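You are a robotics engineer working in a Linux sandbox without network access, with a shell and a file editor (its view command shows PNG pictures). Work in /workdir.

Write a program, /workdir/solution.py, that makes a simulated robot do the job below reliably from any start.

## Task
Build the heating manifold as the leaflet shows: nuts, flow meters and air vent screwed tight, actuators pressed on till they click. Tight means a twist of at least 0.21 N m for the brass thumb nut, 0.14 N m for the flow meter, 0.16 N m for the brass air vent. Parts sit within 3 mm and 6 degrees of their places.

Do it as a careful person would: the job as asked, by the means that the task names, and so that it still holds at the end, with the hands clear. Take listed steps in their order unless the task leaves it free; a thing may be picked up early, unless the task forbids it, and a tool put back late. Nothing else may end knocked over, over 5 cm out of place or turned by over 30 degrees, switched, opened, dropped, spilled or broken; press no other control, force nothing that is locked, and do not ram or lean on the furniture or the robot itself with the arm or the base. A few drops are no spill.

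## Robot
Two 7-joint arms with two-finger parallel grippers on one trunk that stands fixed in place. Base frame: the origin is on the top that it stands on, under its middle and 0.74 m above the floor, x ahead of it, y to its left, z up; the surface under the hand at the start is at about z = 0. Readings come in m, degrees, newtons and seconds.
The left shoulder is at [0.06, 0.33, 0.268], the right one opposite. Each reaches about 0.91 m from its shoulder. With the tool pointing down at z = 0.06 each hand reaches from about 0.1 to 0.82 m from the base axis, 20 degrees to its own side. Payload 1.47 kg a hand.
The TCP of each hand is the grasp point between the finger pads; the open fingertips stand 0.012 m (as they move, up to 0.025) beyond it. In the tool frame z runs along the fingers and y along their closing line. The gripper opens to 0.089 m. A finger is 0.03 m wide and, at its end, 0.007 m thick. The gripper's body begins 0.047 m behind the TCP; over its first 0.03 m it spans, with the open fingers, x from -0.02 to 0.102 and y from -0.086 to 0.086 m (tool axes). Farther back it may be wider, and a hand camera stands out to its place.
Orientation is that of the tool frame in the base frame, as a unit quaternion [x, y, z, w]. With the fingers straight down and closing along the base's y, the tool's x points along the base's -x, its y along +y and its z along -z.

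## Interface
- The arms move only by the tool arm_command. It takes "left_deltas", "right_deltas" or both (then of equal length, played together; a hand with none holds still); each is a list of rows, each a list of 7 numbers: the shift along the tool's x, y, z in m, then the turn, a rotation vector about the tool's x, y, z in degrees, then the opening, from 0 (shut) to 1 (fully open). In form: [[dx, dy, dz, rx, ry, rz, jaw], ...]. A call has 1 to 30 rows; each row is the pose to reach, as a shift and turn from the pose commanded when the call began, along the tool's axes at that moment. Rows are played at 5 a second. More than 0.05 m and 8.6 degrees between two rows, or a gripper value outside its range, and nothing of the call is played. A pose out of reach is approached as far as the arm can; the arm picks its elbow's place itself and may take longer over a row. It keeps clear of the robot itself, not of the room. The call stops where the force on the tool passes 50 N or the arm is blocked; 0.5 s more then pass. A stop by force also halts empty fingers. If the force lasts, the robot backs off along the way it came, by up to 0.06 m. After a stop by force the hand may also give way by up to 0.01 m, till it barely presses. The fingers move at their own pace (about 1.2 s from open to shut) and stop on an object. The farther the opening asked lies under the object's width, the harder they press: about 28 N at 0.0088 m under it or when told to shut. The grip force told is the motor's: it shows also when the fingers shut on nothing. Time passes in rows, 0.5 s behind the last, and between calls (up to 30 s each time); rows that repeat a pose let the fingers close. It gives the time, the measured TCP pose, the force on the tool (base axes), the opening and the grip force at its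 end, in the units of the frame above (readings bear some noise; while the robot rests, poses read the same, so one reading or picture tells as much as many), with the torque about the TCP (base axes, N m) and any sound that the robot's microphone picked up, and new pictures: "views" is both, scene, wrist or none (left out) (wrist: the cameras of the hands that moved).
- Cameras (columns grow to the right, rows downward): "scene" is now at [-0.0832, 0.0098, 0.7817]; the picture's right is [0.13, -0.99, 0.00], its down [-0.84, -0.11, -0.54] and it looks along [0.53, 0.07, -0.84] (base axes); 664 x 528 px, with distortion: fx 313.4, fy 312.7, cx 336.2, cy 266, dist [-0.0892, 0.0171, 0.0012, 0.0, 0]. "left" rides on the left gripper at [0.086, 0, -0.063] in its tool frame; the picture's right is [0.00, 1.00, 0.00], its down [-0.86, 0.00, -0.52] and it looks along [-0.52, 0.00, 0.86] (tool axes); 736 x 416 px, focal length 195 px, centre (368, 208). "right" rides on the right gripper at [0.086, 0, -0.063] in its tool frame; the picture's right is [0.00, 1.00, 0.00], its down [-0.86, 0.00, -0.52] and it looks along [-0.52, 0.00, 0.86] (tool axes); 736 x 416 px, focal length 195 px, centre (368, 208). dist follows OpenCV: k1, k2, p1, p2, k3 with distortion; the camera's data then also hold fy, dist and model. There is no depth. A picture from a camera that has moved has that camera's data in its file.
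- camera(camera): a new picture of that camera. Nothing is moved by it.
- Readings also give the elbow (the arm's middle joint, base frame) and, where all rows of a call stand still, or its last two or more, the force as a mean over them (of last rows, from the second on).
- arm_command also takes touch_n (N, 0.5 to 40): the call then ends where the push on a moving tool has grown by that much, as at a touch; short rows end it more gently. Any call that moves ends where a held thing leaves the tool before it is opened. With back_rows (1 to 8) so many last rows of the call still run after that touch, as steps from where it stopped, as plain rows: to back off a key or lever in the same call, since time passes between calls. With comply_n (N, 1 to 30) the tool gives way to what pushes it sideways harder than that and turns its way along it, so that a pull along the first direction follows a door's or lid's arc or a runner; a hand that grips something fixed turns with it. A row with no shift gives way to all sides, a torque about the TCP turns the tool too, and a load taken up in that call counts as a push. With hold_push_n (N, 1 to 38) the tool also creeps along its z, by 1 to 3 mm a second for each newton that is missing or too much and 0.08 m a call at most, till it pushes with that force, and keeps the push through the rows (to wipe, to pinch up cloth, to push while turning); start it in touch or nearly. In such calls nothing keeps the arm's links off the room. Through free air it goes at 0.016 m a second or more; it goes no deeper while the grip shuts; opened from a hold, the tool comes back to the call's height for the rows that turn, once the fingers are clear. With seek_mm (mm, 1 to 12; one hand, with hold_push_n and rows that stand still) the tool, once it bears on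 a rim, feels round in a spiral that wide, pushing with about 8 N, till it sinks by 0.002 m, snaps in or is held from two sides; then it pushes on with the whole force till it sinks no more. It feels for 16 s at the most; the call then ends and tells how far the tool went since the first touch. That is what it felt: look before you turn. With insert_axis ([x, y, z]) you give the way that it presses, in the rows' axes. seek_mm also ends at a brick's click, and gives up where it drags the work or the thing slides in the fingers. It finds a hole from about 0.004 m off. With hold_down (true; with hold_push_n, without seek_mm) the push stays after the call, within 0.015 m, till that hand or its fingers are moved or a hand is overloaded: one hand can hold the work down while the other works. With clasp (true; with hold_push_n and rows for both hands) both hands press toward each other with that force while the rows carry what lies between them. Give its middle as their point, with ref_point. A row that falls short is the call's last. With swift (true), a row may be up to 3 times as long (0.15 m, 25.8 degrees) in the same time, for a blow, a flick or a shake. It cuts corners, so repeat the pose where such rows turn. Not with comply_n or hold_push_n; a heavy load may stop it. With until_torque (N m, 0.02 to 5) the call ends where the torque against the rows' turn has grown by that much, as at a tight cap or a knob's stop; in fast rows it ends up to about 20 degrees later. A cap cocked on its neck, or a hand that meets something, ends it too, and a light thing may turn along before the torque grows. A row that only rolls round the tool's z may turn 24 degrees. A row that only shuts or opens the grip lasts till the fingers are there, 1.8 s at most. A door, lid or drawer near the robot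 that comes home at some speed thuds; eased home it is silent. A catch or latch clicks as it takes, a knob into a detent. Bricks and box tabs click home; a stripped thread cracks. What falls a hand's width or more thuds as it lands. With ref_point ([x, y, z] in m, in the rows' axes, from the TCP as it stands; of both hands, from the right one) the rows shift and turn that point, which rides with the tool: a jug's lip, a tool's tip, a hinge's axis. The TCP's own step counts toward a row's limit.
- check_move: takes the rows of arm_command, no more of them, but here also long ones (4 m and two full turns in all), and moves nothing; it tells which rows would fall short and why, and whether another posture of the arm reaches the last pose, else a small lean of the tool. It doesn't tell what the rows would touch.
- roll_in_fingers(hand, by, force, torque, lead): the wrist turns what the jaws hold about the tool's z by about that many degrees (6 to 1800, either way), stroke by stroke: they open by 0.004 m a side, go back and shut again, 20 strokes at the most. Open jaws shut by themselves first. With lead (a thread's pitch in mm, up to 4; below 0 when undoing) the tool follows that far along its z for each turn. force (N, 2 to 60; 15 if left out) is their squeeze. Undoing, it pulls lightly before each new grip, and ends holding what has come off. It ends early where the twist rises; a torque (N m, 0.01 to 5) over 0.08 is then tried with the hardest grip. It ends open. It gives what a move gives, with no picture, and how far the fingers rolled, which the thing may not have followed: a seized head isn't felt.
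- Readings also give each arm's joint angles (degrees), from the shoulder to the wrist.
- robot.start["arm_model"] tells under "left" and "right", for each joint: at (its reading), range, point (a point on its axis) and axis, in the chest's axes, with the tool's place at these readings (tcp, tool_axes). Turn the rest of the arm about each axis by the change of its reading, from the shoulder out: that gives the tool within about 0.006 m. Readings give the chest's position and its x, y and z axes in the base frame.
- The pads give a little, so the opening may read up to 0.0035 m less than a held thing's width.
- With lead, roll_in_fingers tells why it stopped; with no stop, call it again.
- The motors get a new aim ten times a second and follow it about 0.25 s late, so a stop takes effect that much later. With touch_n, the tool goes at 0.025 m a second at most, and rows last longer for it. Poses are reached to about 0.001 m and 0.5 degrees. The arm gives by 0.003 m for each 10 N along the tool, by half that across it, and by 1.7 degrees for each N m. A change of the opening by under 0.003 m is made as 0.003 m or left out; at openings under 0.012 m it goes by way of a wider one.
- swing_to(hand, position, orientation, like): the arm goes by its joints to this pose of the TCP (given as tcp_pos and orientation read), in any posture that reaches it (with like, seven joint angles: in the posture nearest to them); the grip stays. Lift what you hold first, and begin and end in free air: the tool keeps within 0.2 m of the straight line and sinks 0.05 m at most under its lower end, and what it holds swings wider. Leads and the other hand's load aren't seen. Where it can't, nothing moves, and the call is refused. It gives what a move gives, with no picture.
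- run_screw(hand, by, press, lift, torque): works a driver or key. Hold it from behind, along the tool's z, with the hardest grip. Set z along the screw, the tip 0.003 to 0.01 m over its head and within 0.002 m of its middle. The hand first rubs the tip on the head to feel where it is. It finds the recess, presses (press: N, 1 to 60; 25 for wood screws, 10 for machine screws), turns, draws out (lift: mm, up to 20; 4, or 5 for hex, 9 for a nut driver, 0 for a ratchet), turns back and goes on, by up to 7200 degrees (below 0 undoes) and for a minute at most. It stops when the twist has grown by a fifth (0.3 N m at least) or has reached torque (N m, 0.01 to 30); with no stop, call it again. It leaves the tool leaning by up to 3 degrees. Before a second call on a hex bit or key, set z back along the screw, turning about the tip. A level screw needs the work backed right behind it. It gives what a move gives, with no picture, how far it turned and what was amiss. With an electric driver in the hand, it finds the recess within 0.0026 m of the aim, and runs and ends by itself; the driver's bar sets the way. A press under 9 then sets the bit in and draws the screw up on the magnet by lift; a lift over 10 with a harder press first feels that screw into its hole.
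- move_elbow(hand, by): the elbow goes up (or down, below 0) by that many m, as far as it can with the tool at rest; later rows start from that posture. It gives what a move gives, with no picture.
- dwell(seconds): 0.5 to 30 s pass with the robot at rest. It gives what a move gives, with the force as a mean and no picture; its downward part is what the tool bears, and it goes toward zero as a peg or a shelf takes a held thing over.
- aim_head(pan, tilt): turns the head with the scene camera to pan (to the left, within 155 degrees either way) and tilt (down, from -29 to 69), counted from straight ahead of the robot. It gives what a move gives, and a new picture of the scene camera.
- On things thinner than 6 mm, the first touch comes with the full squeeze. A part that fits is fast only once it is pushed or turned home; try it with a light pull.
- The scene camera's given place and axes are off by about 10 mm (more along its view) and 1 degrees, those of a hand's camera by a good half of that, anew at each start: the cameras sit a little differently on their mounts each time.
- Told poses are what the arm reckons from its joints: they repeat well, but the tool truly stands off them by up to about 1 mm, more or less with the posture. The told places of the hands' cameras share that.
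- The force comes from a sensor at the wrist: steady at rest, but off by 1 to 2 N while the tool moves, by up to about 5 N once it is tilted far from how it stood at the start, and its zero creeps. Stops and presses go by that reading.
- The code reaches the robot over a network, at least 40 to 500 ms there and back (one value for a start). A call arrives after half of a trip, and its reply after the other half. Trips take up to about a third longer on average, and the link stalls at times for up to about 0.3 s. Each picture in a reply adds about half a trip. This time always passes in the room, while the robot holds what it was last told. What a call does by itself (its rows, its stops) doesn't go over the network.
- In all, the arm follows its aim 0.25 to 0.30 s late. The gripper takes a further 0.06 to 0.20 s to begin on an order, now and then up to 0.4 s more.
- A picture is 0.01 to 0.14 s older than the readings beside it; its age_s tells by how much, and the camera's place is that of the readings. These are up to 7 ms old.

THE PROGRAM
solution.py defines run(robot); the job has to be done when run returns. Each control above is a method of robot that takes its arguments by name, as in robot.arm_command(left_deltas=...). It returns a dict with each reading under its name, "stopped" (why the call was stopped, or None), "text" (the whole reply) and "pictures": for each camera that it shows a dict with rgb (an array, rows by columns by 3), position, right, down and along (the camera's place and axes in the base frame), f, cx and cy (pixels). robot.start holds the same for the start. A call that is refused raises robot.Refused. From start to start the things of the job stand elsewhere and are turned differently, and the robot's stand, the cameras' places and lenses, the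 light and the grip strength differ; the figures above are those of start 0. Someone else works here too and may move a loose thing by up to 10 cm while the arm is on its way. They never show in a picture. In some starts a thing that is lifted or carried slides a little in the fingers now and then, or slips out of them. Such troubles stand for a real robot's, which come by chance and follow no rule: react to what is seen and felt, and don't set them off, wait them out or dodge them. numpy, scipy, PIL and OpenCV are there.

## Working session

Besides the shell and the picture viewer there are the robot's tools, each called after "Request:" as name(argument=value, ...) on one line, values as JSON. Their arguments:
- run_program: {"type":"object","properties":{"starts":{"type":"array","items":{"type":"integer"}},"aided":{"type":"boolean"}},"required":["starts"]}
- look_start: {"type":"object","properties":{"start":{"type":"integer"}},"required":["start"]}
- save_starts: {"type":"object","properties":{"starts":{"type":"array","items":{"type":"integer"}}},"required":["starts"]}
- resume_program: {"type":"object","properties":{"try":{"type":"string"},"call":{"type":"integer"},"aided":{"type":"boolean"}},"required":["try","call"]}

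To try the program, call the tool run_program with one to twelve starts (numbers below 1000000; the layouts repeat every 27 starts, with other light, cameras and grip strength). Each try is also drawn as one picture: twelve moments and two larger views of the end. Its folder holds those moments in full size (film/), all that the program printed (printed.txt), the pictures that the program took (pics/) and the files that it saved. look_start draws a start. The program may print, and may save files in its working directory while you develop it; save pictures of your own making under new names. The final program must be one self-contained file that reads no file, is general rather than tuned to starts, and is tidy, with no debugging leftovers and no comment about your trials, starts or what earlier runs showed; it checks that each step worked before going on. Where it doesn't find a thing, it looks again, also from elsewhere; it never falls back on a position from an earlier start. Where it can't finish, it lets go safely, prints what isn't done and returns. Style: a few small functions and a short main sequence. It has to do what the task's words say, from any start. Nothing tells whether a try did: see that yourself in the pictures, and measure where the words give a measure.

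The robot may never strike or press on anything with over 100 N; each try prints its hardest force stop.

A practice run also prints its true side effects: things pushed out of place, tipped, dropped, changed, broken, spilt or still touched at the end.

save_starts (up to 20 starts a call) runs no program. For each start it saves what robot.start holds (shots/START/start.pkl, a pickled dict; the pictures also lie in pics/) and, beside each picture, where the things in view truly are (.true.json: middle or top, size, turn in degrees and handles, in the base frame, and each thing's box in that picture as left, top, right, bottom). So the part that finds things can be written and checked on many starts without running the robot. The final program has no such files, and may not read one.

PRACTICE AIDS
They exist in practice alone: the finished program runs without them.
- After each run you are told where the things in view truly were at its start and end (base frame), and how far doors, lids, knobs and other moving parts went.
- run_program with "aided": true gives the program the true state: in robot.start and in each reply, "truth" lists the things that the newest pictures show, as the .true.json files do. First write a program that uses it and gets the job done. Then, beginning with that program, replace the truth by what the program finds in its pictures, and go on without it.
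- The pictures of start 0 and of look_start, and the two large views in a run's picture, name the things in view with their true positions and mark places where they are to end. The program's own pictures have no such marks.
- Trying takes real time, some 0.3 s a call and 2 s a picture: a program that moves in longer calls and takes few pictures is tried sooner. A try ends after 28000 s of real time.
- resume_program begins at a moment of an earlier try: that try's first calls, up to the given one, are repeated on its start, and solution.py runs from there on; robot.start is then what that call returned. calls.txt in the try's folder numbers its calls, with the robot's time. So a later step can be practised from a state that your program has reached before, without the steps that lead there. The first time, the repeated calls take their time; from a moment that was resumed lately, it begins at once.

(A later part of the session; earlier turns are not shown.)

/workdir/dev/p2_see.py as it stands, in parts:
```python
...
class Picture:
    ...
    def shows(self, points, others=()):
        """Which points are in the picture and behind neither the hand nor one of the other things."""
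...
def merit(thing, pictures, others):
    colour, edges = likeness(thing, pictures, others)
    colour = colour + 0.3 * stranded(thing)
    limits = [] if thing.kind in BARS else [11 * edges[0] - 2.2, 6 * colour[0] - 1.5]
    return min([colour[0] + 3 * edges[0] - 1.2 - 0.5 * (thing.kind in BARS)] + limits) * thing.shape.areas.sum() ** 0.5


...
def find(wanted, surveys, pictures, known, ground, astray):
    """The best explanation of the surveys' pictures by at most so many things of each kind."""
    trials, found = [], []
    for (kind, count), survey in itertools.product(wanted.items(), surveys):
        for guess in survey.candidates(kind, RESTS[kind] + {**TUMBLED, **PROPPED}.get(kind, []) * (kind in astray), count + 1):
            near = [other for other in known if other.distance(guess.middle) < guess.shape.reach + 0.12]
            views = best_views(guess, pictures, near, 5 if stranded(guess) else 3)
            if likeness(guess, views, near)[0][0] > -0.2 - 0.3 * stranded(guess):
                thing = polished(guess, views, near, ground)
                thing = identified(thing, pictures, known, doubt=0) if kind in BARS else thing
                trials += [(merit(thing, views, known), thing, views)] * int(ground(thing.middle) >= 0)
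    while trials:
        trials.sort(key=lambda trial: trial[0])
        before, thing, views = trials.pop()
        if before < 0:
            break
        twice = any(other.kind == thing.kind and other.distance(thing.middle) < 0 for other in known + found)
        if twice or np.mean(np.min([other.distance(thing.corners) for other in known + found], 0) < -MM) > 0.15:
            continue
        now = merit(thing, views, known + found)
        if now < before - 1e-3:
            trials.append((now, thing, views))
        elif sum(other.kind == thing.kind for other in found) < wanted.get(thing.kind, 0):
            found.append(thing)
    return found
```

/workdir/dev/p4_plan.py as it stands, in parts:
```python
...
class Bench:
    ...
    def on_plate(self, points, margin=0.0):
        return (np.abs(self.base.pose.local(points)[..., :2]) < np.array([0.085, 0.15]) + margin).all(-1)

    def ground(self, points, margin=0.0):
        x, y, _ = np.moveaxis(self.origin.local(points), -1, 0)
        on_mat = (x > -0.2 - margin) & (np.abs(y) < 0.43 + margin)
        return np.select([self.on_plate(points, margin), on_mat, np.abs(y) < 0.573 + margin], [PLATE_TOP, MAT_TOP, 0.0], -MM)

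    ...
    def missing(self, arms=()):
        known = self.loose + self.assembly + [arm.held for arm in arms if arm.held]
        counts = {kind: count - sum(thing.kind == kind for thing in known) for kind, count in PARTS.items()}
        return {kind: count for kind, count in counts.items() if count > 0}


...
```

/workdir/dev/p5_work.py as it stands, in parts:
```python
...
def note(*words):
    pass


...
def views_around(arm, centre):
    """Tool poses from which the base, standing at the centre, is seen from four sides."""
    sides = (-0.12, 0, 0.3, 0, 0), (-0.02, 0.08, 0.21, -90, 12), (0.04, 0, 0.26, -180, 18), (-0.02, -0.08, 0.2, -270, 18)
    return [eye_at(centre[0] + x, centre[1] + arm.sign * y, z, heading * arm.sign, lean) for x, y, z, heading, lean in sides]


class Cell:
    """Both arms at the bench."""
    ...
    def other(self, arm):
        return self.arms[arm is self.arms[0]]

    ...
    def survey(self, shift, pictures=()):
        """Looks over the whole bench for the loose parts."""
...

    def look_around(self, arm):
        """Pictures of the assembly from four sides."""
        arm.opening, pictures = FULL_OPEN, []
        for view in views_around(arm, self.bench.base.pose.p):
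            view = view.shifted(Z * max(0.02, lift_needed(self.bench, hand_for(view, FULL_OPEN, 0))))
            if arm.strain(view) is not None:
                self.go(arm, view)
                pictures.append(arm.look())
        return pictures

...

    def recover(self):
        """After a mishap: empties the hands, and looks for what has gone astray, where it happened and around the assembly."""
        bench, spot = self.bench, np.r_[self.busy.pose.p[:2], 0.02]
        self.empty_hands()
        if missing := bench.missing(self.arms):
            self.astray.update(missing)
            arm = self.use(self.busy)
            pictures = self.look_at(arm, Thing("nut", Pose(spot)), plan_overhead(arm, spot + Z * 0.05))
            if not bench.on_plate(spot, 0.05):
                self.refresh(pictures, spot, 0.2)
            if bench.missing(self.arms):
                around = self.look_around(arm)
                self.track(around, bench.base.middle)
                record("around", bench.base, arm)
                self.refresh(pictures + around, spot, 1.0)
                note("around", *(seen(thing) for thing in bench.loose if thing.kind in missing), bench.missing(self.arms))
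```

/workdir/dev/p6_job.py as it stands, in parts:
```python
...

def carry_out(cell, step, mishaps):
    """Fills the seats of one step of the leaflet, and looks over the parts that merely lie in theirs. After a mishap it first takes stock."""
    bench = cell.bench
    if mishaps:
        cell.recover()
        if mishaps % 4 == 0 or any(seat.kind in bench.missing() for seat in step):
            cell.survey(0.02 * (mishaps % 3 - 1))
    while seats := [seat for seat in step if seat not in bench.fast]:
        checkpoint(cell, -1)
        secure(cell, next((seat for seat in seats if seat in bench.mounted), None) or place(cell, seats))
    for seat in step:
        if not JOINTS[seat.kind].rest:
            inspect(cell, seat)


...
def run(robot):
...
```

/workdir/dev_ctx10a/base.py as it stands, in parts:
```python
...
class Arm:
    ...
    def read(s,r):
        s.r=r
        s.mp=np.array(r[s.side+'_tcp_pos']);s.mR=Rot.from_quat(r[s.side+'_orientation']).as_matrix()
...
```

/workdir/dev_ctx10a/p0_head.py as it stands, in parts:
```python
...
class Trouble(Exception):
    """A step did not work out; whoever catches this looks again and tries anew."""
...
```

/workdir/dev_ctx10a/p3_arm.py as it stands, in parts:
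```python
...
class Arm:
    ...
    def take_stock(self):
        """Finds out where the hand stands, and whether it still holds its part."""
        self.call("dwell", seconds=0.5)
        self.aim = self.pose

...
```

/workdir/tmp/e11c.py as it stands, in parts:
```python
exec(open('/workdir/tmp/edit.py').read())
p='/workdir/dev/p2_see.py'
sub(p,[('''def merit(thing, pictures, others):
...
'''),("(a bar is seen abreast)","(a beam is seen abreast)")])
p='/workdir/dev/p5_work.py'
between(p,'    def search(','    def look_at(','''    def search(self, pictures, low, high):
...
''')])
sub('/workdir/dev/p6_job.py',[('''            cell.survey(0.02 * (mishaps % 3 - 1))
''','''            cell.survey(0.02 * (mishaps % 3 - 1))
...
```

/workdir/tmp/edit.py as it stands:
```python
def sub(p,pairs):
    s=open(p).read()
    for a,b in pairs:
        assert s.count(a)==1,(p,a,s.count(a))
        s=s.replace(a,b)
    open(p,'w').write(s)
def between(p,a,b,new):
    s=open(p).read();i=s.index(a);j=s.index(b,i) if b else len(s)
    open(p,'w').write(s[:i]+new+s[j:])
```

View /workdir/tmp/a.png

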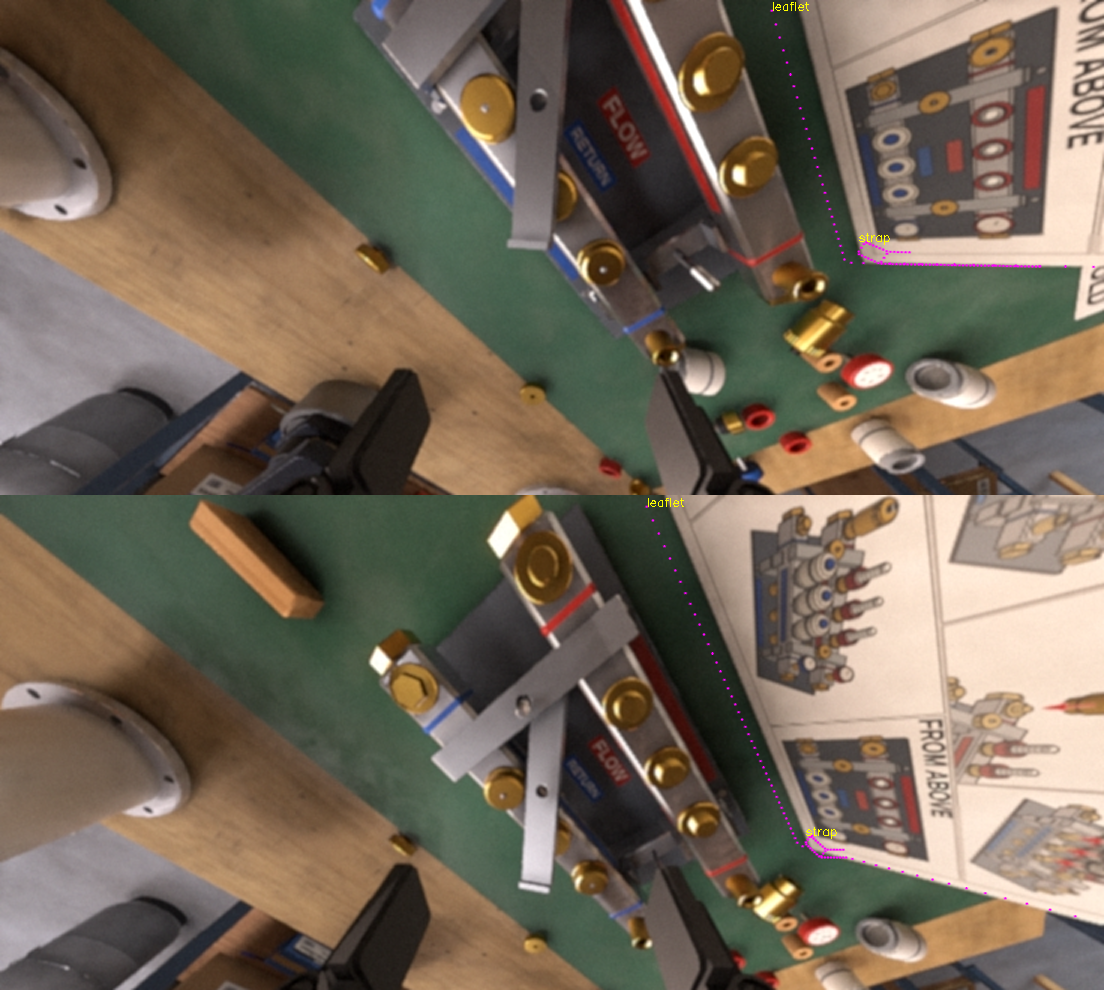

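```bash
cd /workdir; export OMP_NUM_THREADS=1 OPENBLAS_NUM_THREADS=1; python3 - <<'E'
exec(open('/workdir/tmp/edit.py').read())
sub('/workdir/dev/p2_see.py',[('''                trials += [(merit(thing, views, known), thing, views)] * int(ground(thing.middle) >= 0)
''','''                if ground(thing.middle) >= 0 and max(view.shows(thing.corners, near).mean() for view in views) > 0.2:
                    trials.append((merit(thing, views, known), thing, views))
''')])
sub('/workdir/dev/p5_work.py',[("def recover(self):","def recover(self, shift):"),("around = self.look_around(arm)","around = self.look_around(arm, shift)"),
("def look_around(self, arm):","def look_around(self, arm, shift):"),("views_around(arm, self.bench.base.pose.p)","views_around(arm, self.bench.base.pose.p + shift)")])
between('/workdir/dev/p6_job.py','def carry_out(','    while seats :=','''def take_stock(cell, step, mishaps):
    """After a mishap, finds out where things are. A lost part of this step may lie where the next would go, so it is sought again and again."""
    lost, shift = lambda: any(seat.kind in cell.bench.missing() for seat in step), 0.02 * (mishaps % 3 - 1)
    cell.recover(shift)
    if lost() or mishaps % 4 == 0:
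        cell.survey(shift)
    if lost() and mishaps % 3:
        raise Trouble("a part is lost")


def carry_out(cell, step, mishaps):
    """Fills the seats of one step of the leaflet, and looks over the parts that merely lie in theirs."""
    bench = cell.bench
    if mishaps:
        take_stock(cell, step, mishaps)
''')
sub('/workdir/dev/p6_job.py',[("def take_stock(cell","def regroup(cell"),("        take_stock(cell, step","        regroup(cell, step")])
E
cat > tmp/inj.py <<'E'

# practice only: lets parts fall over the base to exercise the recovery
_play, _init, CELLS = Arm.play, Cell.__init__, []
def _cell(self, robot):
    _init(self, robot); CELLS.append(self)
Cell.__init__ = _cell
import os, zlib
DICE = np.random.default_rng(zlib.crc32(os.getcwd().encode()))
PLAN = {}
def _inject(self, poses, **options):
    if self.held and not options and len(poses) > 3 and PLAN.get(self.held.kind) and not CELLS[0].other(self).held and self.grasp.fits:
        over = [k for k, p in enumerate(poses[:-1]) if CELLS[0].bench.on_plate(p.p, 0.0) and p.p[2] > 0.11]
        if over and PLAN[self.held.kind].pop():
            _play(self, poses[:DICE.choice(over) + 1])
            held, opening = self.held, self.opening
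            note("INJECT", held.kind, self.pose.p / MM)
            self.held, self.opening = None, self.width + 0.02
            _play(self, [self.aim])
            self.held, self.opening = held, opening
            _play(self, [self.aim])
            note("INJECT FAILED")
    return _play(self, poses, **options)
Arm.play = _inject
def early(robot):
    PLAN.update({'red bar': [DICE.random() < .45], 'blue bar': [DICE.random() < .45], 'strap': [True, False, True]})
    del LEAFLET[2:]
    run(robot)
def late(robot):
    for kind in DICE.choice(['nut', 'meter', 'collar', 'vent', 'actuator', 'red thermometer'], 3, replace=False):
        PLAN[kind] = [True] + [False] * int(DICE.integers(PARTS[kind]))
    run(robot)
E
python3 tmp/dry.py 3 2>&1 | tail -5; python3 tmp/mk.py - - early tmp/inj.py; sed -i 's/^LIMIT=.*/LIMIT=3600/' dev/rec.py; cat solution.py
```

```text
  ELBOW right [ 105.  -44.  -85.  109.  -45.   80. -148.]
  SHORT ik right ['use', 'park'] [ 523. -354.  309.] tilt 15 [ 167. -115.   -4.  114. -141.  168. -140.]
  SHORT ik right ['use', 'park'] [ 514. -362.  311.] tilt 20 [ 167. -115.   -4.  114. -141.  168. -140.]
  SHORT ik right ['use', 'park'] [ 505. -369.  314.] tilt 24 [ 167. -115.   -4.  114. -141.  168. -140.]
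  SHORT ik right ['use', 'park'] [ 496. -377.  315.] tilt 28 [ 167. -115.   -4.  114. -141.  168. -140.]
import sys;sys.path.insert(0,'/workdir/dev')
import harness
def run(robot): harness.launch(robot,'early',open('/workdir/tmp/inj.py').read())
```

```bash
cd /workdir; export OMP_NUM_THREADS=1 OPENBLAS_NUM_THREADS=1; python3 tmp/dry.py 3 8 2>&1 | cut -c1-200 | head -20; cp -r dev dev_ctx11a
```

```text
L3 cpu 71 sim 1940 calls 601 The manifold is built.
  ELBOW right [ 105.  -44.  -85.  109.  -45.   80. -148.]
  SHORT ik right ['use', 'park'] [ 523. -354.  309.] tilt 15 [ 167. -115.   -4.  114. -141.  168. -140.]
  SHORT ik right ['use', 'park'] [ 514. -362.  311.] tilt 20 [ 167. -115.   -4.  114. -141.  168. -140.]
  SHORT ik right ['use', 'park'] [ 505. -369.  314.] tilt 24 [ 167. -115.   -4.  114. -141.  168. -140.]
  SHORT ik right ['use', 'park'] [ 496. -377.  315.] tilt 28 [ 167. -115.   -4.  114. -141.  168. -140.]
L8 cpu 60 sim 1844 calls 555 The manifold is built.
  laid down nut(243,50,18|17)
```

Request:
run_program(starts=[243,244,245,246,247,248,250,253,257,260,273,300], aided=true)

```text
start 243: the program ran to its end; ended at 834 s after 318 calls; force stops 0; side effects: none; picture: runs/029_start243/film.png
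truly, at the start (base frame, m): red flow bar middle [0.485, 0.441, 0.047], turned 11.0 degrees; blue return bar middle [0.286, 0.373, 0.047], turned 90.0 degrees; clamp strap middle [0.199, 0.256, 0.012], turned -159.0 degrees; clamp strap middle [0.245, -0.055, 0.014], turned 65.0 degrees; red lock collar middle [0.194, -0.279, 0.011], turned -122.0 degrees; red lock collar middle [0.417, -0.375, 0.016], turned 8.0 degrees; red lock collar middle [0.534, -0.372, 0.016], turned -156.0 degrees; red thermometer middle [0.358, -0.29, 0.025], turned -60.0 degrees; blue thermometer middle [0.313, -0.394, 0.012], turned 174.0 degrees; brass thumb nut middle [0.195, 0.089, 0.009], turned -163.0 degrees; brass thumb nut middle [0.209, -0.198, 0.016], turned -128.0 degrees; flow meter middle [0.531, -0.31, 0.02], turned -157.0 degrees; flow meter middle [0.365, -0.143, 0.02], turned -143.0 degrees; flow meter middle [0.464, -0.362, 0.02], turned 99.0 degrees; brass air vent middle [0.248, -0.394, 0.02], turned -60.0 degrees; white actuator middle [0.334, -0.208, 0.03], turned 87.0 degrees
truly, at the end (base frame, m): red flow bar middle [0.453, 0.049, 0.061], turned -90.0 degrees; blue return bar middle [0.363, 0.05, 0.061], turned -90.0 degrees; clamp strap middle [0.409, -0.038, 0.08], turned -90.0 degrees; clamp strap middle [0.409, 0.137, 0.08], turned 90.0 degrees; red lock collar middle [0.194, -0.279, 0.011], turned -122.0 degrees; red lock collar middle [0.417, -0.375, 0.016], turned 8.0 degrees; red lock collar middle [0.534, -0.372, 0.016], turned -156.0 degrees; red thermometer middle [0.358, -0.29, 0.025], turned -60.0 degrees; blue thermometer middle [0.313, -0.394, 0.012], turned 174.0 degrees; brass thumb nut middle [0.195, 0.089, 0.009], turned -163.0 degrees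; brass thumb nut middle [0.209, -0.198, 0.016], turned -128.0 degrees; flow meter middle [0.531, -0.31, 0.02], turned -157.0 degrees; flow meter middle [0.365, -0.143, 0.02], turned -143.0 degrees; flow meter middle [0.464, -0.362, 0.02], turned 99.0 degrees; brass air vent middle [0.248, -0.394, 0.02], turned -60.0 degrees; white actuator middle [0.334, -0.208, 0.03], turned 87.0 degrees
The manifold is built.

start 244: the program ran to its end; ended at 1224 s after 465 calls; force stops 0; side effects: none; picture: runs/029_start244/film.png
truly, at the start (base frame, m): red flow bar middle [0.374, 0.365, 0.048], turned 155.0 degrees; blue return bar middle [0.408, 0.245, 0.051], turned 0.0 degrees; clamp strap middle [0.195, 0.103, 0.012], turned -170.0 degrees; clamp strap middle [0.265, -0.184, 0.014], turned -90.0 degrees; red lock collar middle [0.313, -0.443, 0.011], turned 134.0 degrees; red lock collar middle [0.379, -0.376, 0.016], turned 160.0 degrees; red lock collar middle [0.534, -0.424, 0.016], turned 122.0 degrees; red thermometer middle [0.535, -0.296, 0.025], turned 135.0 degrees; blue thermometer middle [0.303, -0.239, 0.025], turned 89.0 degrees; brass thumb nut middle [0.285, 0.095, 0.016], turned -160.0 degrees; brass thumb nut middle [0.389, -0.215, 0.016], turned 57.0 degrees; flow meter middle [0.52, -0.358, 0.02], turned 4.0 degrees; flow meter middle [0.217, -0.084, 0.018], turned -139.0 degrees; flow meter middle [0.244, -0.5, 0.011], turned 95.0 degrees; brass air vent middle [0.556, -0.366, 0.024], turned -142.0 degrees; white actuator middle [0.19, -0.248, 0.025], turned -153.0 degrees
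truly, at the end (base frame, m): red flow bar middle [0.453, 0.001, 0.061], turned -90.0 degrees; blue return bar middle [0.364, -0.001, 0.061], turned -90.0 degrees; clamp strap middle [0.408, -0.09, 0.08], turned -90.0 degrees; clamp strap middle [0.408, 0.088, 0.08], turned 90.0 degrees; red lock collar middle [0.313, -0.444, 0.011], turned 134.0 degrees; red lock collar middle [0.379, -0.376, 0.016], turned 160.0 degrees; red lock collar middle [0.534, -0.424, 0.016], turned 122.0 degrees; red thermometer middle [0.535, -0.296, 0.025], turned 135.0 degrees; blue thermometer middle [0.303, -0.239, 0.025], turned 89.0 degrees; brass thumb nut middle [0.285, 0.095, 0.016], turned -160.0 degrees; brass thumb nut middle [0.389, -0.215, 0.016], turned 57.0 degrees; flow meter middle [0.52, -0.358, 0.02], turned 4.0 degrees; flow meter middle [0.217, -0.084, 0.018], turned -143.0 degrees; flow meter middle [0.244, -0.5, 0.011], turned 95.0 degrees; brass air vent middle [0.556, -0.366, 0.025], turned -142.0 degrees; white actuator middle [0.19, -0.249, 0.025], turned -153.0 degrees
The manifold is built.

start 245: the program ran to its end; ended at 881 s after 398 calls; force stops 0; side effects: none; picture: runs/029_start245/film.png
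truly, at the start (base frame, m): red flow bar middle [0.426, 0.287, 0.051], turned -177.0 degrees; blue return bar middle [0.232, 0.181, 0.047], turned -160.0 degrees; clamp strap middle [0.219, 0.046, 0.013], turned 128.0 degrees; clamp strap middle [0.196, -0.147, 0.012], turned 93.0 degrees; red lock collar middle [0.391, -0.409, 0.016], turned 98.0 degrees; red lock collar middle [0.192, -0.309, 0.007], turned 33.0 degrees; red lock collar middle [0.23, -0.478, 0.016], turned 104.0 degrees; red thermometer middle [0.511, -0.474, 0.025], turned 20.0 degrees; blue thermometer middle [0.282, -0.392, 0.025], turned 159.0 degrees; brass thumb nut middle [0.238, -0.064, 0.016], turned -30.0 degrees; brass thumb nut middle [0.271, -0.292, 0.016], turned 83.0 degrees; flow meter middle [0.223, -0.206, 0.02], turned -164.0 degrees; flow meter middle [0.414, -0.513, 0.011], turned 139.0 degrees; flow meter middle [0.447, -0.486, 0.016], turned 4.0 degrees; brass air vent middle [0.536, -0.335, 0.024], turned -131.0 degrees; white actuator middle [0.446, -0.279, 0.03], turned 15.0 degrees
truly, at the end (base frame, m): red flow bar middle [0.453, -0.051, 0.061], turned -90.0 degrees; blue return bar middle [0.363, -0.052, 0.061], turned -90.0 degrees; clamp strap middle [0.409, 0.038, 0.08], turned 90.0 degrees; clamp strap middle [0.409, -0.139, 0.08], turned 89.0 degrees; red lock collar middle [0.391, -0.409, 0.016], turned 98.0 degrees; red lock collar middle [0.192, -0.309, 0.007], turned 33.0 degrees; red lock collar middle [0.23, -0.478, 0.016], turned 104.0 degrees; red thermometer middle [0.511, -0.474, 0.025], turned 20.0 degrees; blue thermometer middle [0.282, -0.392, 0.025], turned 159.0 degrees; brass thumb nut middle [0.238, -0.064, 0.016], turned -30.0 degrees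; brass thumb nut middle [0.271, -0.292, 0.016], turned 83.0 degrees; flow meter middle [0.223, -0.206, 0.02], turned -164.0 degrees; flow meter middle [0.414, -0.513, 0.011], turned 139.0 degrees; flow meter middle [0.447, -0.486, 0.016], turned 5.0 degrees; brass air vent middle [0.536, -0.335, 0.024], turned -131.0 degrees; white actuator middle [0.445, -0.279, 0.03], turned 15.0 degrees
The manifold is built.

start 246: the program ran to its end; ended at 1133 s after 485 calls; force stops 0; side effects: none; picture: runs/029_start246/film.png
truly, at the start (base frame, m): red flow bar middle [0.421, 0.463, 0.047], turned -40.0 degrees; blue return bar middle [0.259, 0.222, 0.03], turned 167.0 degrees; clamp strap middle [0.218, 0.133, 0.017], turned 0.0 degrees; clamp strap middle [0.159, 0.089, 0.014], turned 168.0 degrees; red lock collar middle [0.169, -0.339, 0.016], turned 171.0 degrees; red lock collar middle [0.481, -0.264, 0.016], turned 36.0 degrees; red lock collar middle [0.528, -0.206, 0.016], turned 38.0 degrees; red thermometer middle [0.346, -0.176, 0.025], turned -86.0 degrees; blue thermometer middle [0.502, -0.334, 0.025], turned -39.0 degrees; brass thumb nut middle [0.231, 0.351, 0.016], turned 91.0 degrees; brass thumb nut middle [0.227, -0.302, 0.016], turned 98.0 degrees; flow meter middle [0.226, -0.012, 0.02], turned -140.0 degrees; flow meter middle [0.29, -0.187, 0.02], turned 115.0 degrees; flow meter middle [0.341, -0.296, 0.02], turned 128.0 degrees; brass air vent middle [0.035, -0.094, 0.016], turned 173.0 degrees; white actuator middle [0.413, -0.138, 0.03], turned 123.0 degrees
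truly, at the end (base frame, m): red flow bar middle [0.403, 0.05, 0.061], turned -90.0 degrees; blue return bar middle [0.314, 0.053, 0.061], turned -90.0 degrees; clamp strap middle [0.358, 0.139, 0.08], turned 90.0 degrees; clamp strap middle [0.359, -0.038, 0.08], turned 90.0 degrees; red lock collar middle [0.169, -0.339, 0.016], turned 171.0 degrees; red lock collar middle [0.481, -0.264, 0.016], turned 36.0 degrees; red lock collar middle [0.528, -0.206, 0.016], turned 38.0 degrees; red thermometer middle [0.346, -0.176, 0.025], turned -86.0 degrees; blue thermometer middle [0.502, -0.334, 0.025], turned -39.0 degrees; brass thumb nut middle [0.231, 0.351, 0.016], turned 91.0 degrees; brass thumb nut middle [0.227, -0.302, 0.016], turned 98.0 degrees; flow meter middle [0.226, -0.012, 0.02], turned -140.0 degrees; flow meter middle [0.29, -0.187, 0.02], turned 115.0 degrees; flow meter middle [0.341, -0.296, 0.02], turned 128.0 degrees; brass air vent middle [0.035, -0.094, 0.016], turned 173.0 degrees; white actuator middle [0.194, -0.134, 0.03], turned 105.0 degrees
The manifold is built.

start 247: the program ran to its end; ended at 648 s after 286 calls; force stops 0; side effects: none; picture: runs/029_start247/film.png
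truly, at the start (base frame, m): red flow bar middle [0.358, 0.335, 0.051], turned 0.0 degrees; blue return bar middle [0.358, 0.245, 0.051], turned 0.0 degrees; clamp strap middle [0.147, -0.021, 0.012], turned 150.0 degrees; clamp strap middle [0.169, 0.118, 0.012], turned 87.0 degrees; red lock collar middle [0.429, -0.193, 0.016], turned 116.0 degrees; red lock collar middle [0.235, -0.081, 0.016], turned -62.0 degrees; red lock collar middle [0.16, -0.285, 0.016], turned -57.0 degrees; red thermometer middle [0.491, -0.424, 0.025], turned 60.0 degrees; blue thermometer middle [0.151, -0.221, 0.016], turned 77.0 degrees; brass thumb nut middle [0.215, 0.158, 0.016], turned 81.0 degrees; brass thumb nut middle [0.228, -0.135, 0.016], turned 96.0 degrees; flow meter middle [0.356, -0.218, 0.02], turned -24.0 degrees; flow meter middle [0.499, -0.271, 0.02], turned -29.0 degrees; flow meter middle [0.456, -0.308, 0.02], turned -13.0 degrees; brass air vent middle [0.311, -0.289, 0.024], turned -78.0 degrees; white actuator middle [0.527, -0.336, 0.03], turned 83.0 degrees
truly, at the end (base frame, m): red flow bar middle [0.403, -0.002, 0.061], turned -90.0 degrees; blue return bar middle [0.314, 0.002, 0.061], turned -90.0 degrees; clamp strap middle [0.359, -0.089, 0.08], turned 90.0 degrees; clamp strap middle [0.359, 0.087, 0.08], turned 90.0 degrees; red lock collar middle [0.429, -0.193, 0.016], turned 116.0 degrees; red lock collar middle [0.235, -0.081, 0.016], turned -62.0 degrees; red lock collar middle [0.16, -0.285, 0.016], turned -57.0 degrees; red thermometer middle [0.491, -0.424, 0.025], turned 60.0 degrees; blue thermometer middle [0.151, -0.221, 0.016], turned 77.0 degrees; brass thumb nut middle [0.215, 0.158, 0.016], turned 81.0 degrees; brass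 thumb nut middle [0.228, -0.135, 0.016], turned 96.0 degrees; flow meter middle [0.356, -0.218, 0.02], turned -24.0 degrees; flow meter middle [0.499, -0.271, 0.02], turned -29.0 degrees; flow meter middle [0.456, -0.308, 0.02], turned -13.0 degrees; brass air vent middle [0.311, -0.289, 0.024], turned -78.0 degrees; white actuator middle [0.527, -0.336, 0.03], turned 83.0 degrees
The manifold is built.

start 248: the program ran to its end; ended at 1190 s after 481 calls; force stops 0; side effects: none; picture: runs/029_start248/film.png
truly, at the start (base frame, m): red flow bar middle [0.385, 0.506, 0.022], turned -162.0 degrees; blue return bar middle [0.408, 0.295, 0.051], turned 0.0 degrees; clamp strap middle [0.247, 0.194, 0.014], turned -54.0 degrees; clamp strap middle [0.273, -0.096, 0.017], turned 169.0 degrees; red lock collar middle [0.42, -0.377, 0.016], turned 92.0 degrees; red lock collar middle [0.201, -0.287, 0.013], turned -157.0 degrees; red lock collar middle [0.398, -0.298, 0.016], turned 151.0 degrees; red thermometer middle [0.503, -0.268, 0.025], turned 163.0 degrees; blue thermometer middle [0.351, -0.394, 0.012], turned 42.0 degrees; brass thumb nut middle [0.201, 0.101, 0.012], turned -100.0 degrees; brass thumb nut middle [0.211, -0.105, 0.016], turned 111.0 degrees; flow meter middle [0.349, -0.281, 0.02], turned -118.0 degrees; flow meter middle [0.218, -0.364, 0.019], turned -94.0 degrees; flow meter middle [0.283, -0.389, 0.016], turned -104.0 degrees; brass air vent middle [0.48, -0.199, 0.025], turned -59.0 degrees; white actuator middle [0.368, -0.168, 0.03], turned 40.0 degrees
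truly, at the end (base frame, m): red flow bar middle [0.453, 0.05, 0.061], turned -90.0 degrees; blue return bar middle [0.363, 0.053, 0.061], turned -90.0 degrees; clamp strap middle [0.408, -0.037, 0.08], turned -91.0 degrees; clamp strap middle [0.409, 0.139, 0.08], turned 89.0 degrees; red lock collar middle [0.42, -0.377, 0.016], turned 92.0 degrees; red lock collar middle [0.2, -0.287, 0.013], turned -157.0 degrees; red lock collar middle [0.398, -0.298, 0.016], turned 151.0 degrees; red thermometer middle [0.503, -0.268, 0.025], turned 163.0 degrees; blue thermometer middle [0.351, -0.394, 0.012], turned 42.0 degrees; brass thumb nut middle [0.201, 0.101, 0.012], turned -100.0 degrees; brass thumb nut middle [0.211, -0.105, 0.016], turned 111.0 degrees; flow meter middle [0.349, -0.281, 0.02], turned -118.0 degrees; flow meter middle [0.216, -0.364, 0.019], turned -134.0 degrees; flow meter middle [0.287, -0.39, 0.016], turned -48.0 degrees; brass air vent middle [0.48, -0.199, 0.025], turned -59.0 degrees; white actuator middle [0.368, -0.168, 0.03], turned 40.0 degrees
The manifold is built.

start 250: the program ran to its end; ended at 936 s after 373 calls; force stops 0; side effects: none; picture: runs/029_start250/film.png
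truly, at the start (base frame, m): red flow bar middle [0.433, 0.456, 0.047], turned -14.0 degrees; blue return bar middle [0.408, 0.295, 0.051], turned 0.0 degrees; clamp strap middle [0.245, 0.163, 0.017], turned 25.0 degrees; clamp strap middle [0.268, -0.035, 0.017], turned 0.0 degrees; red lock collar middle [0.462, -0.393, 0.011], turned -73.0 degrees; red lock collar middle [0.379, -0.228, 0.016], turned -40.0 degrees; red lock collar middle [0.208, -0.396, 0.007], turned -155.0 degrees; red thermometer middle [0.571, -0.231, 0.025], turned 139.0 degrees; blue thermometer middle [0.217, -0.088, 0.025], turned -110.0 degrees; brass thumb nut middle [0.221, 0.331, 0.016], turned 143.0 degrees; brass thumb nut middle [0.313, -0.371, 0.016], turned 80.0 degrees; flow meter middle [0.157, -0.064, 0.011], turned -27.0 degrees; flow meter middle [0.217, -0.299, 0.018], turned 113.0 degrees; flow meter middle [0.494, -0.165, 0.02], turned -109.0 degrees; brass air vent middle [0.544, -0.362, 0.025], turned -40.0 degrees; white actuator middle [0.4, -0.142, 0.03], turned 179.0 degrees
truly, at the end (base frame, m): red flow bar middle [0.453, 0.049, 0.061], turned -90.0 degrees; blue return bar middle [0.364, 0.052, 0.061], turned -90.0 degrees; clamp strap middle [0.409, -0.038, 0.08], turned 90.0 degrees; clamp strap middle [0.409, 0.139, 0.08], turned -90.0 degrees; red lock collar middle [0.462, -0.393, 0.011], turned -73.0 degrees; red lock collar middle [0.379, -0.228, 0.016], turned -40.0 degrees; red lock collar middle [0.208, -0.396, 0.007], turned -155.0 degrees; red thermometer middle [0.571, -0.231, 0.025], turned 139.0 degrees; blue thermometer middle [0.217, -0.088, 0.025], turned -110.0 degrees; brass thumb nut middle [0.221, 0.331, 0.016], turned 143.0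 degrees; brass thumb nut middle [0.313, -0.371, 0.016], turned 80.0 degrees; flow meter middle [0.157, -0.064, 0.011], turned -27.0 degrees; flow meter middle [0.217, -0.299, 0.018], turned 113.0 degrees; flow meter middle [0.494, -0.165, 0.02], turned -109.0 degrees; brass air vent middle [0.544, -0.362, 0.025], turned -40.0 degrees; white actuator middle [0.4, -0.142, 0.03], turned 179.0 degrees
The manifold is built.

start 253: the program ran to its end; ended at 1148 s after 429 calls; force stops 0; side effects: none; picture: runs/029_start253/film.png
truly, at the start (base frame, m): red flow bar middle [0.434, 0.428, 0.048], turned 22.0 degrees; blue return bar middle [0.408, 0.295, 0.051], turned 0.0 degrees; clamp strap middle [0.21, 0.157, 0.013], turned -17.0 degrees; clamp strap middle [0.243, -0.036, 0.014], turned -52.0 degrees; red lock collar middle [0.201, 0.054, 0.013], turned 79.0 degrees; red lock collar middle [0.216, -0.275, 0.016], turned -176.0 degrees; red lock collar middle [0.327, -0.133, 0.016], turned -74.0 degrees; red thermometer middle [0.53, -0.298, 0.025], turned 20.0 degrees; blue thermometer middle [0.34, -0.298, 0.025], turned 12.0 degrees; brass thumb nut middle [0.198, 0.298, 0.009], turned 132.0 degrees; brass thumb nut middle [0.226, -0.129, 0.016], turned -173.0 degrees; flow meter middle [0.329, -0.379, 0.017], turned -113.0 degrees; flow meter middle [0.389, -0.377, 0.017], turned -84.0 degrees; flow meter middle [0.481, -0.281, 0.02], turned -60.0 degrees; brass air vent middle [0.277, 0.085, 0.024], turned -92.0 degrees; white actuator middle [0.268, -0.206, 0.03], turned -162.0 degrees
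truly, at the end (base frame, m): red flow bar middle [0.453, 0.05, 0.061], turned -90.0 degrees; blue return bar middle [0.364, 0.051, 0.061], turned -90.0 degrees; clamp strap middle [0.409, 0.139, 0.08], turned 91.0 degrees; clamp strap middle [0.408, -0.038, 0.08], turned -90.0 degrees; red lock collar middle [0.201, 0.054, 0.013], turned 79.0 degrees; red lock collar middle [0.216, -0.275, 0.016], turned -176.0 degrees; red lock collar middle [0.327, -0.133, 0.016], turned -74.0 degrees; red thermometer middle [0.53, -0.298, 0.025], turned 20.0 degrees; blue thermometer middle [0.34, -0.298, 0.025], turned 12.0 degrees; brass thumb nut middle [0.197, 0.298, 0.009], turned 132.0 degrees; brass thumb nut middle [0.226, -0.129, 0.016], turned -173.0 degrees; flow meter middle [0.332, -0.38, 0.016], turned -42.0 degrees; flow meter middle [0.387, -0.377, 0.017], turned -149.0 degrees; flow meter middle [0.481, -0.281, 0.02], turned -60.0 degrees; brass air vent middle [0.277, 0.079, 0.024], turned -92.0 degrees; white actuator middle [0.268, -0.206, 0.03], turned -162.0 degrees
The manifold is built.

start 257: the program ran to its end; ended at 608 s after 267 calls; force stops 0; side effects: none; picture: runs/029_start257/film.png
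truly, at the start (base frame, m): red flow bar middle [0.358, 0.335, 0.051], turned 0.0 degrees; blue return bar middle [0.321, 0.414, 0.047], turned -6.0 degrees; clamp strap middle [0.378, 0.226, 0.017], turned -150.0 degrees; clamp strap middle [0.163, 0.146, 0.012], turned -80.0 degrees; red lock collar middle [0.284, -0.279, 0.016], turned 52.0 degrees; red lock collar middle [0.287, -0.348, 0.016], turned -91.0 degrees; red lock collar middle [0.219, -0.108, 0.016], turned -15.0 degrees; blue thermometer middle [0.356, -0.266, 0.025], turned 160.0 degrees; brass thumb nut middle [0.206, 0.243, 0.016], turned 139.0 degrees; brass thumb nut middle [0.442, -0.191, 0.016], turned 88.0 degrees; flow meter middle [0.29, -0.215, 0.02], turned 165.0 degrees; flow meter middle [0.367, -0.212, 0.02], turned -91.0 degrees; flow meter middle [0.226, -0.246, 0.02], turned -145.0 degrees; brass air vent middle [0.484, -0.287, 0.025], turned -94.0 degrees; white actuator middle [0.375, -0.349, 0.03], turned 112.0 degrees; white actuator middle [0.519, -0.366, 0.03], turned -26.0 degrees
truly, at the end (base frame, m): red flow bar middle [0.404, 0.0, 0.061], turned -90.0 degrees; blue return bar middle [0.314, 0.0, 0.061], turned -90.0 degrees; clamp strap middle [0.359, 0.088, 0.08], turned 90.0 degrees; clamp strap middle [0.357, -0.088, 0.08], turned -90.0 degrees; red lock collar middle [0.284, -0.279, 0.016], turned 52.0 degrees; red lock collar middle [0.287, -0.348, 0.016], turned -91.0 degrees; red lock collar middle [0.219, -0.108, 0.016], turned -15.0 degrees; red thermometer middle [0.162, -0.352, 0.025], turned 93.0 degrees; blue thermometer middle [0.356, -0.266, 0.025], turned 160.0 degrees; brass thumb nut middle [0.206, 0.243, 0.016], turned 139.0 degrees; brass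 thumb nut middle [0.442, -0.191, 0.016], turned 88.0 degrees; flow meter middle [0.29, -0.215, 0.02], turned 165.0 degrees; flow meter middle [0.367, -0.212, 0.02], turned -91.0 degrees; flow meter middle [0.226, -0.246, 0.02], turned -145.0 degrees; brass air vent middle [0.484, -0.287, 0.025], turned -94.0 degrees; white actuator middle [0.375, -0.349, 0.03], turned 112.0 degrees
The manifold is built.

start 260: the program ran to its end; ended at 1068 s after 428 calls; force stops 0; side effects: none; picture: runs/029_start260/film.png
truly, at the start (base frame, m): red flow bar middle [0.434, 0.289, 0.048], turned -2.0 degrees; blue return bar middle [0.408, 0.245, 0.051], turned 0.0 degrees; clamp strap middle [0.2, 0.143, 0.012], turned 77.0 degrees; clamp strap middle [0.203, 0.081, 0.012], turned -99.0 degrees; red lock collar middle [0.423, -0.436, 0.013], turned -105.0 degrees; red lock collar middle [0.222, -0.148, 0.016], turned 75.0 degrees; red thermometer middle [0.289, -0.443, 0.016], turned -53.0 degrees; blue thermometer middle [0.569, -0.279, 0.025], turned -109.0 degrees; brass thumb nut middle [0.281, 0.357, 0.016], turned -23.0 degrees; brass thumb nut middle [0.319, -0.187, 0.016], turned 13.0 degrees; flow meter middle [0.311, -0.377, 0.02], turned 179.0 degrees; flow meter middle [0.219, -0.336, 0.018], turned -85.0 degrees; flow meter middle [0.319, -0.317, 0.02], turned -157.0 degrees; brass air vent middle [0.253, -0.199, 0.025], turned 88.0 degrees; white actuator middle [0.233, 0.013, 0.03], turned 74.0 degrees; white actuator middle [0.55, -0.355, 0.03], turned 25.0 degrees
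truly, at the end (base frame, m): red flow bar middle [0.453, 0.001, 0.061], turned -90.0 degrees; blue return bar middle [0.364, 0.0, 0.061], turned -90.0 degrees; clamp strap middle [0.409, -0.087, 0.08], turned 91.0 degrees; clamp strap middle [0.408, 0.087, 0.08], turned -90.0 degrees; red lock collar middle [0.229, -0.411, 0.016], turned -113.0 degrees; red lock collar middle [0.423, -0.436, 0.013], turned -106.0 degrees; red lock collar middle [0.222, -0.148, 0.016], turned 75.0 degrees; red thermometer middle [0.289, -0.443, 0.016], turned -53.0 degrees; blue thermometer middle [0.569, -0.279, 0.025], turned -109.0 degrees; brass thumb nut middle [0.281, 0.357, 0.016], turned -23.0 degrees; brass thumb nut middle [0.319, -0.187, 0.016], turned 13.0 degrees; flow meter middle [0.311, -0.377, 0.02], turned 178.0 degrees; flow meter middle [0.219, -0.337, 0.018], turned -85.0 degrees; flow meter middle [0.319, -0.317, 0.02], turned -157.0 degrees; brass air vent middle [0.253, -0.199, 0.025], turned 88.0 degrees; white actuator middle [0.233, 0.013, 0.03], turned 74.0 degrees
The manifold is built.

start 273: the program ran to its end; ended at 1324 s after 503 calls; force stops 0; side effects: none; picture: runs/029_start273/film.png
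truly, at the start (base frame, m): red flow bar middle [0.421, 0.463, 0.047], turned -40.0 degrees; blue return bar middle [0.259, 0.222, 0.03], turned 167.0 degrees; clamp strap middle [0.218, 0.133, 0.017], turned 0.0 degrees; clamp strap middle [0.159, 0.089, 0.014], turned 168.0 degrees; red lock collar middle [0.169, -0.339, 0.016], turned 171.0 degrees; red lock collar middle [0.481, -0.264, 0.016], turned 36.0 degrees; red lock collar middle [0.528, -0.206, 0.016], turned 38.0 degrees; red thermometer middle [0.346, -0.176, 0.025], turned -86.0 degrees; blue thermometer middle [0.502, -0.334, 0.025], turned -39.0 degrees; brass thumb nut middle [0.231, 0.351, 0.016], turned 91.0 degrees; brass thumb nut middle [0.227, -0.302, 0.016], turned 98.0 degrees; flow meter middle [0.226, -0.012, 0.02], turned -140.0 degrees; flow meter middle [0.29, -0.187, 0.02], turned 115.0 degrees; flow meter middle [0.341, -0.296, 0.02], turned 128.0 degrees; brass air vent middle [0.035, -0.094, 0.016], turned 173.0 degrees; white actuator middle [0.413, -0.138, 0.03], turned 123.0 degrees
truly, at the end (base frame, m): 
Stopped: the strap cannot be got at.
Not done: strap

start 300: the program ran to its end; ended at 1250 s after 506 calls; force stops 0; side effects: none; picture: runs/029_start300/film.png
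truly, at the start (base frame, m): red flow bar middle [0.421, 0.463, 0.047], turned -40.0 degrees; blue return bar middle [0.259, 0.222, 0.03], turned 167.0 degrees; clamp strap middle [0.218, 0.133, 0.017], turned 0.0 degrees; clamp strap middle [0.159, 0.089, 0.014], turned 168.0 degrees; red lock collar middle [0.169, -0.339, 0.016], turned 171.0 degrees; red lock collar middle [0.481, -0.264, 0.016], turned 36.0 degrees; red lock collar middle [0.528, -0.206, 0.016], turned 38.0 degrees; red thermometer middle [0.346, -0.176, 0.025], turned -86.0 degrees; blue thermometer middle [0.502, -0.334, 0.025], turned -39.0 degrees; brass thumb nut middle [0.231, 0.351, 0.016], turned 91.0 degrees; brass thumb nut middle [0.227, -0.302, 0.016], turned 98.0 degrees; flow meter middle [0.226, -0.012, 0.02], turned -140.0 degrees; flow meter middle [0.29, -0.187, 0.02], turned 115.0 degrees; flow meter middle [0.341, -0.296, 0.02], turned 128.0 degrees; brass air vent middle [0.035, -0.094, 0.016], turned 173.0 degrees; white actuator middle [0.413, -0.138, 0.03], turned 123.0 degrees
truly, at the end (base frame, m): red flow bar middle [0.403, 0.049, 0.061], turned -90.0 degrees; blue return bar middle [0.314, 0.048, 0.061], turned -90.0 degrees; clamp strap middle [0.359, -0.039, 0.08], turned -90.0 degrees; clamp strap middle [0.36, 0.138, 0.08], turned -90.0 degrees; red lock collar middle [0.169, -0.339, 0.016], turned 171.0 degrees; red lock collar middle [0.481, -0.264, 0.016], turned 36.0 degrees; red lock collar middle [0.528, -0.206, 0.016], turned 38.0 degrees; red thermometer middle [0.346, -0.176, 0.025], turned -86.0 degrees; blue thermometer middle [0.502, -0.334, 0.025], turned -39.0 degrees; brass thumb nut middle [0.231, 0.351, 0.016], turned 91.0 degrees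; brass thumb nut middle [0.227, -0.302, 0.016], turned 98.0 degrees; flow meter middle [0.142, -0.104, 0.015], turned -118.0 degrees; flow meter middle [0.29, -0.187, 0.02], turned 115.0 degrees; flow meter middle [0.341, -0.296, 0.02], turned 128.0 degrees; brass air vent middle [0.035, -0.094, 0.016], turned 173.0 degrees; white actuator middle [0.195, -0.134, 0.03], turned 104.0 degrees
The manifold is built.
```

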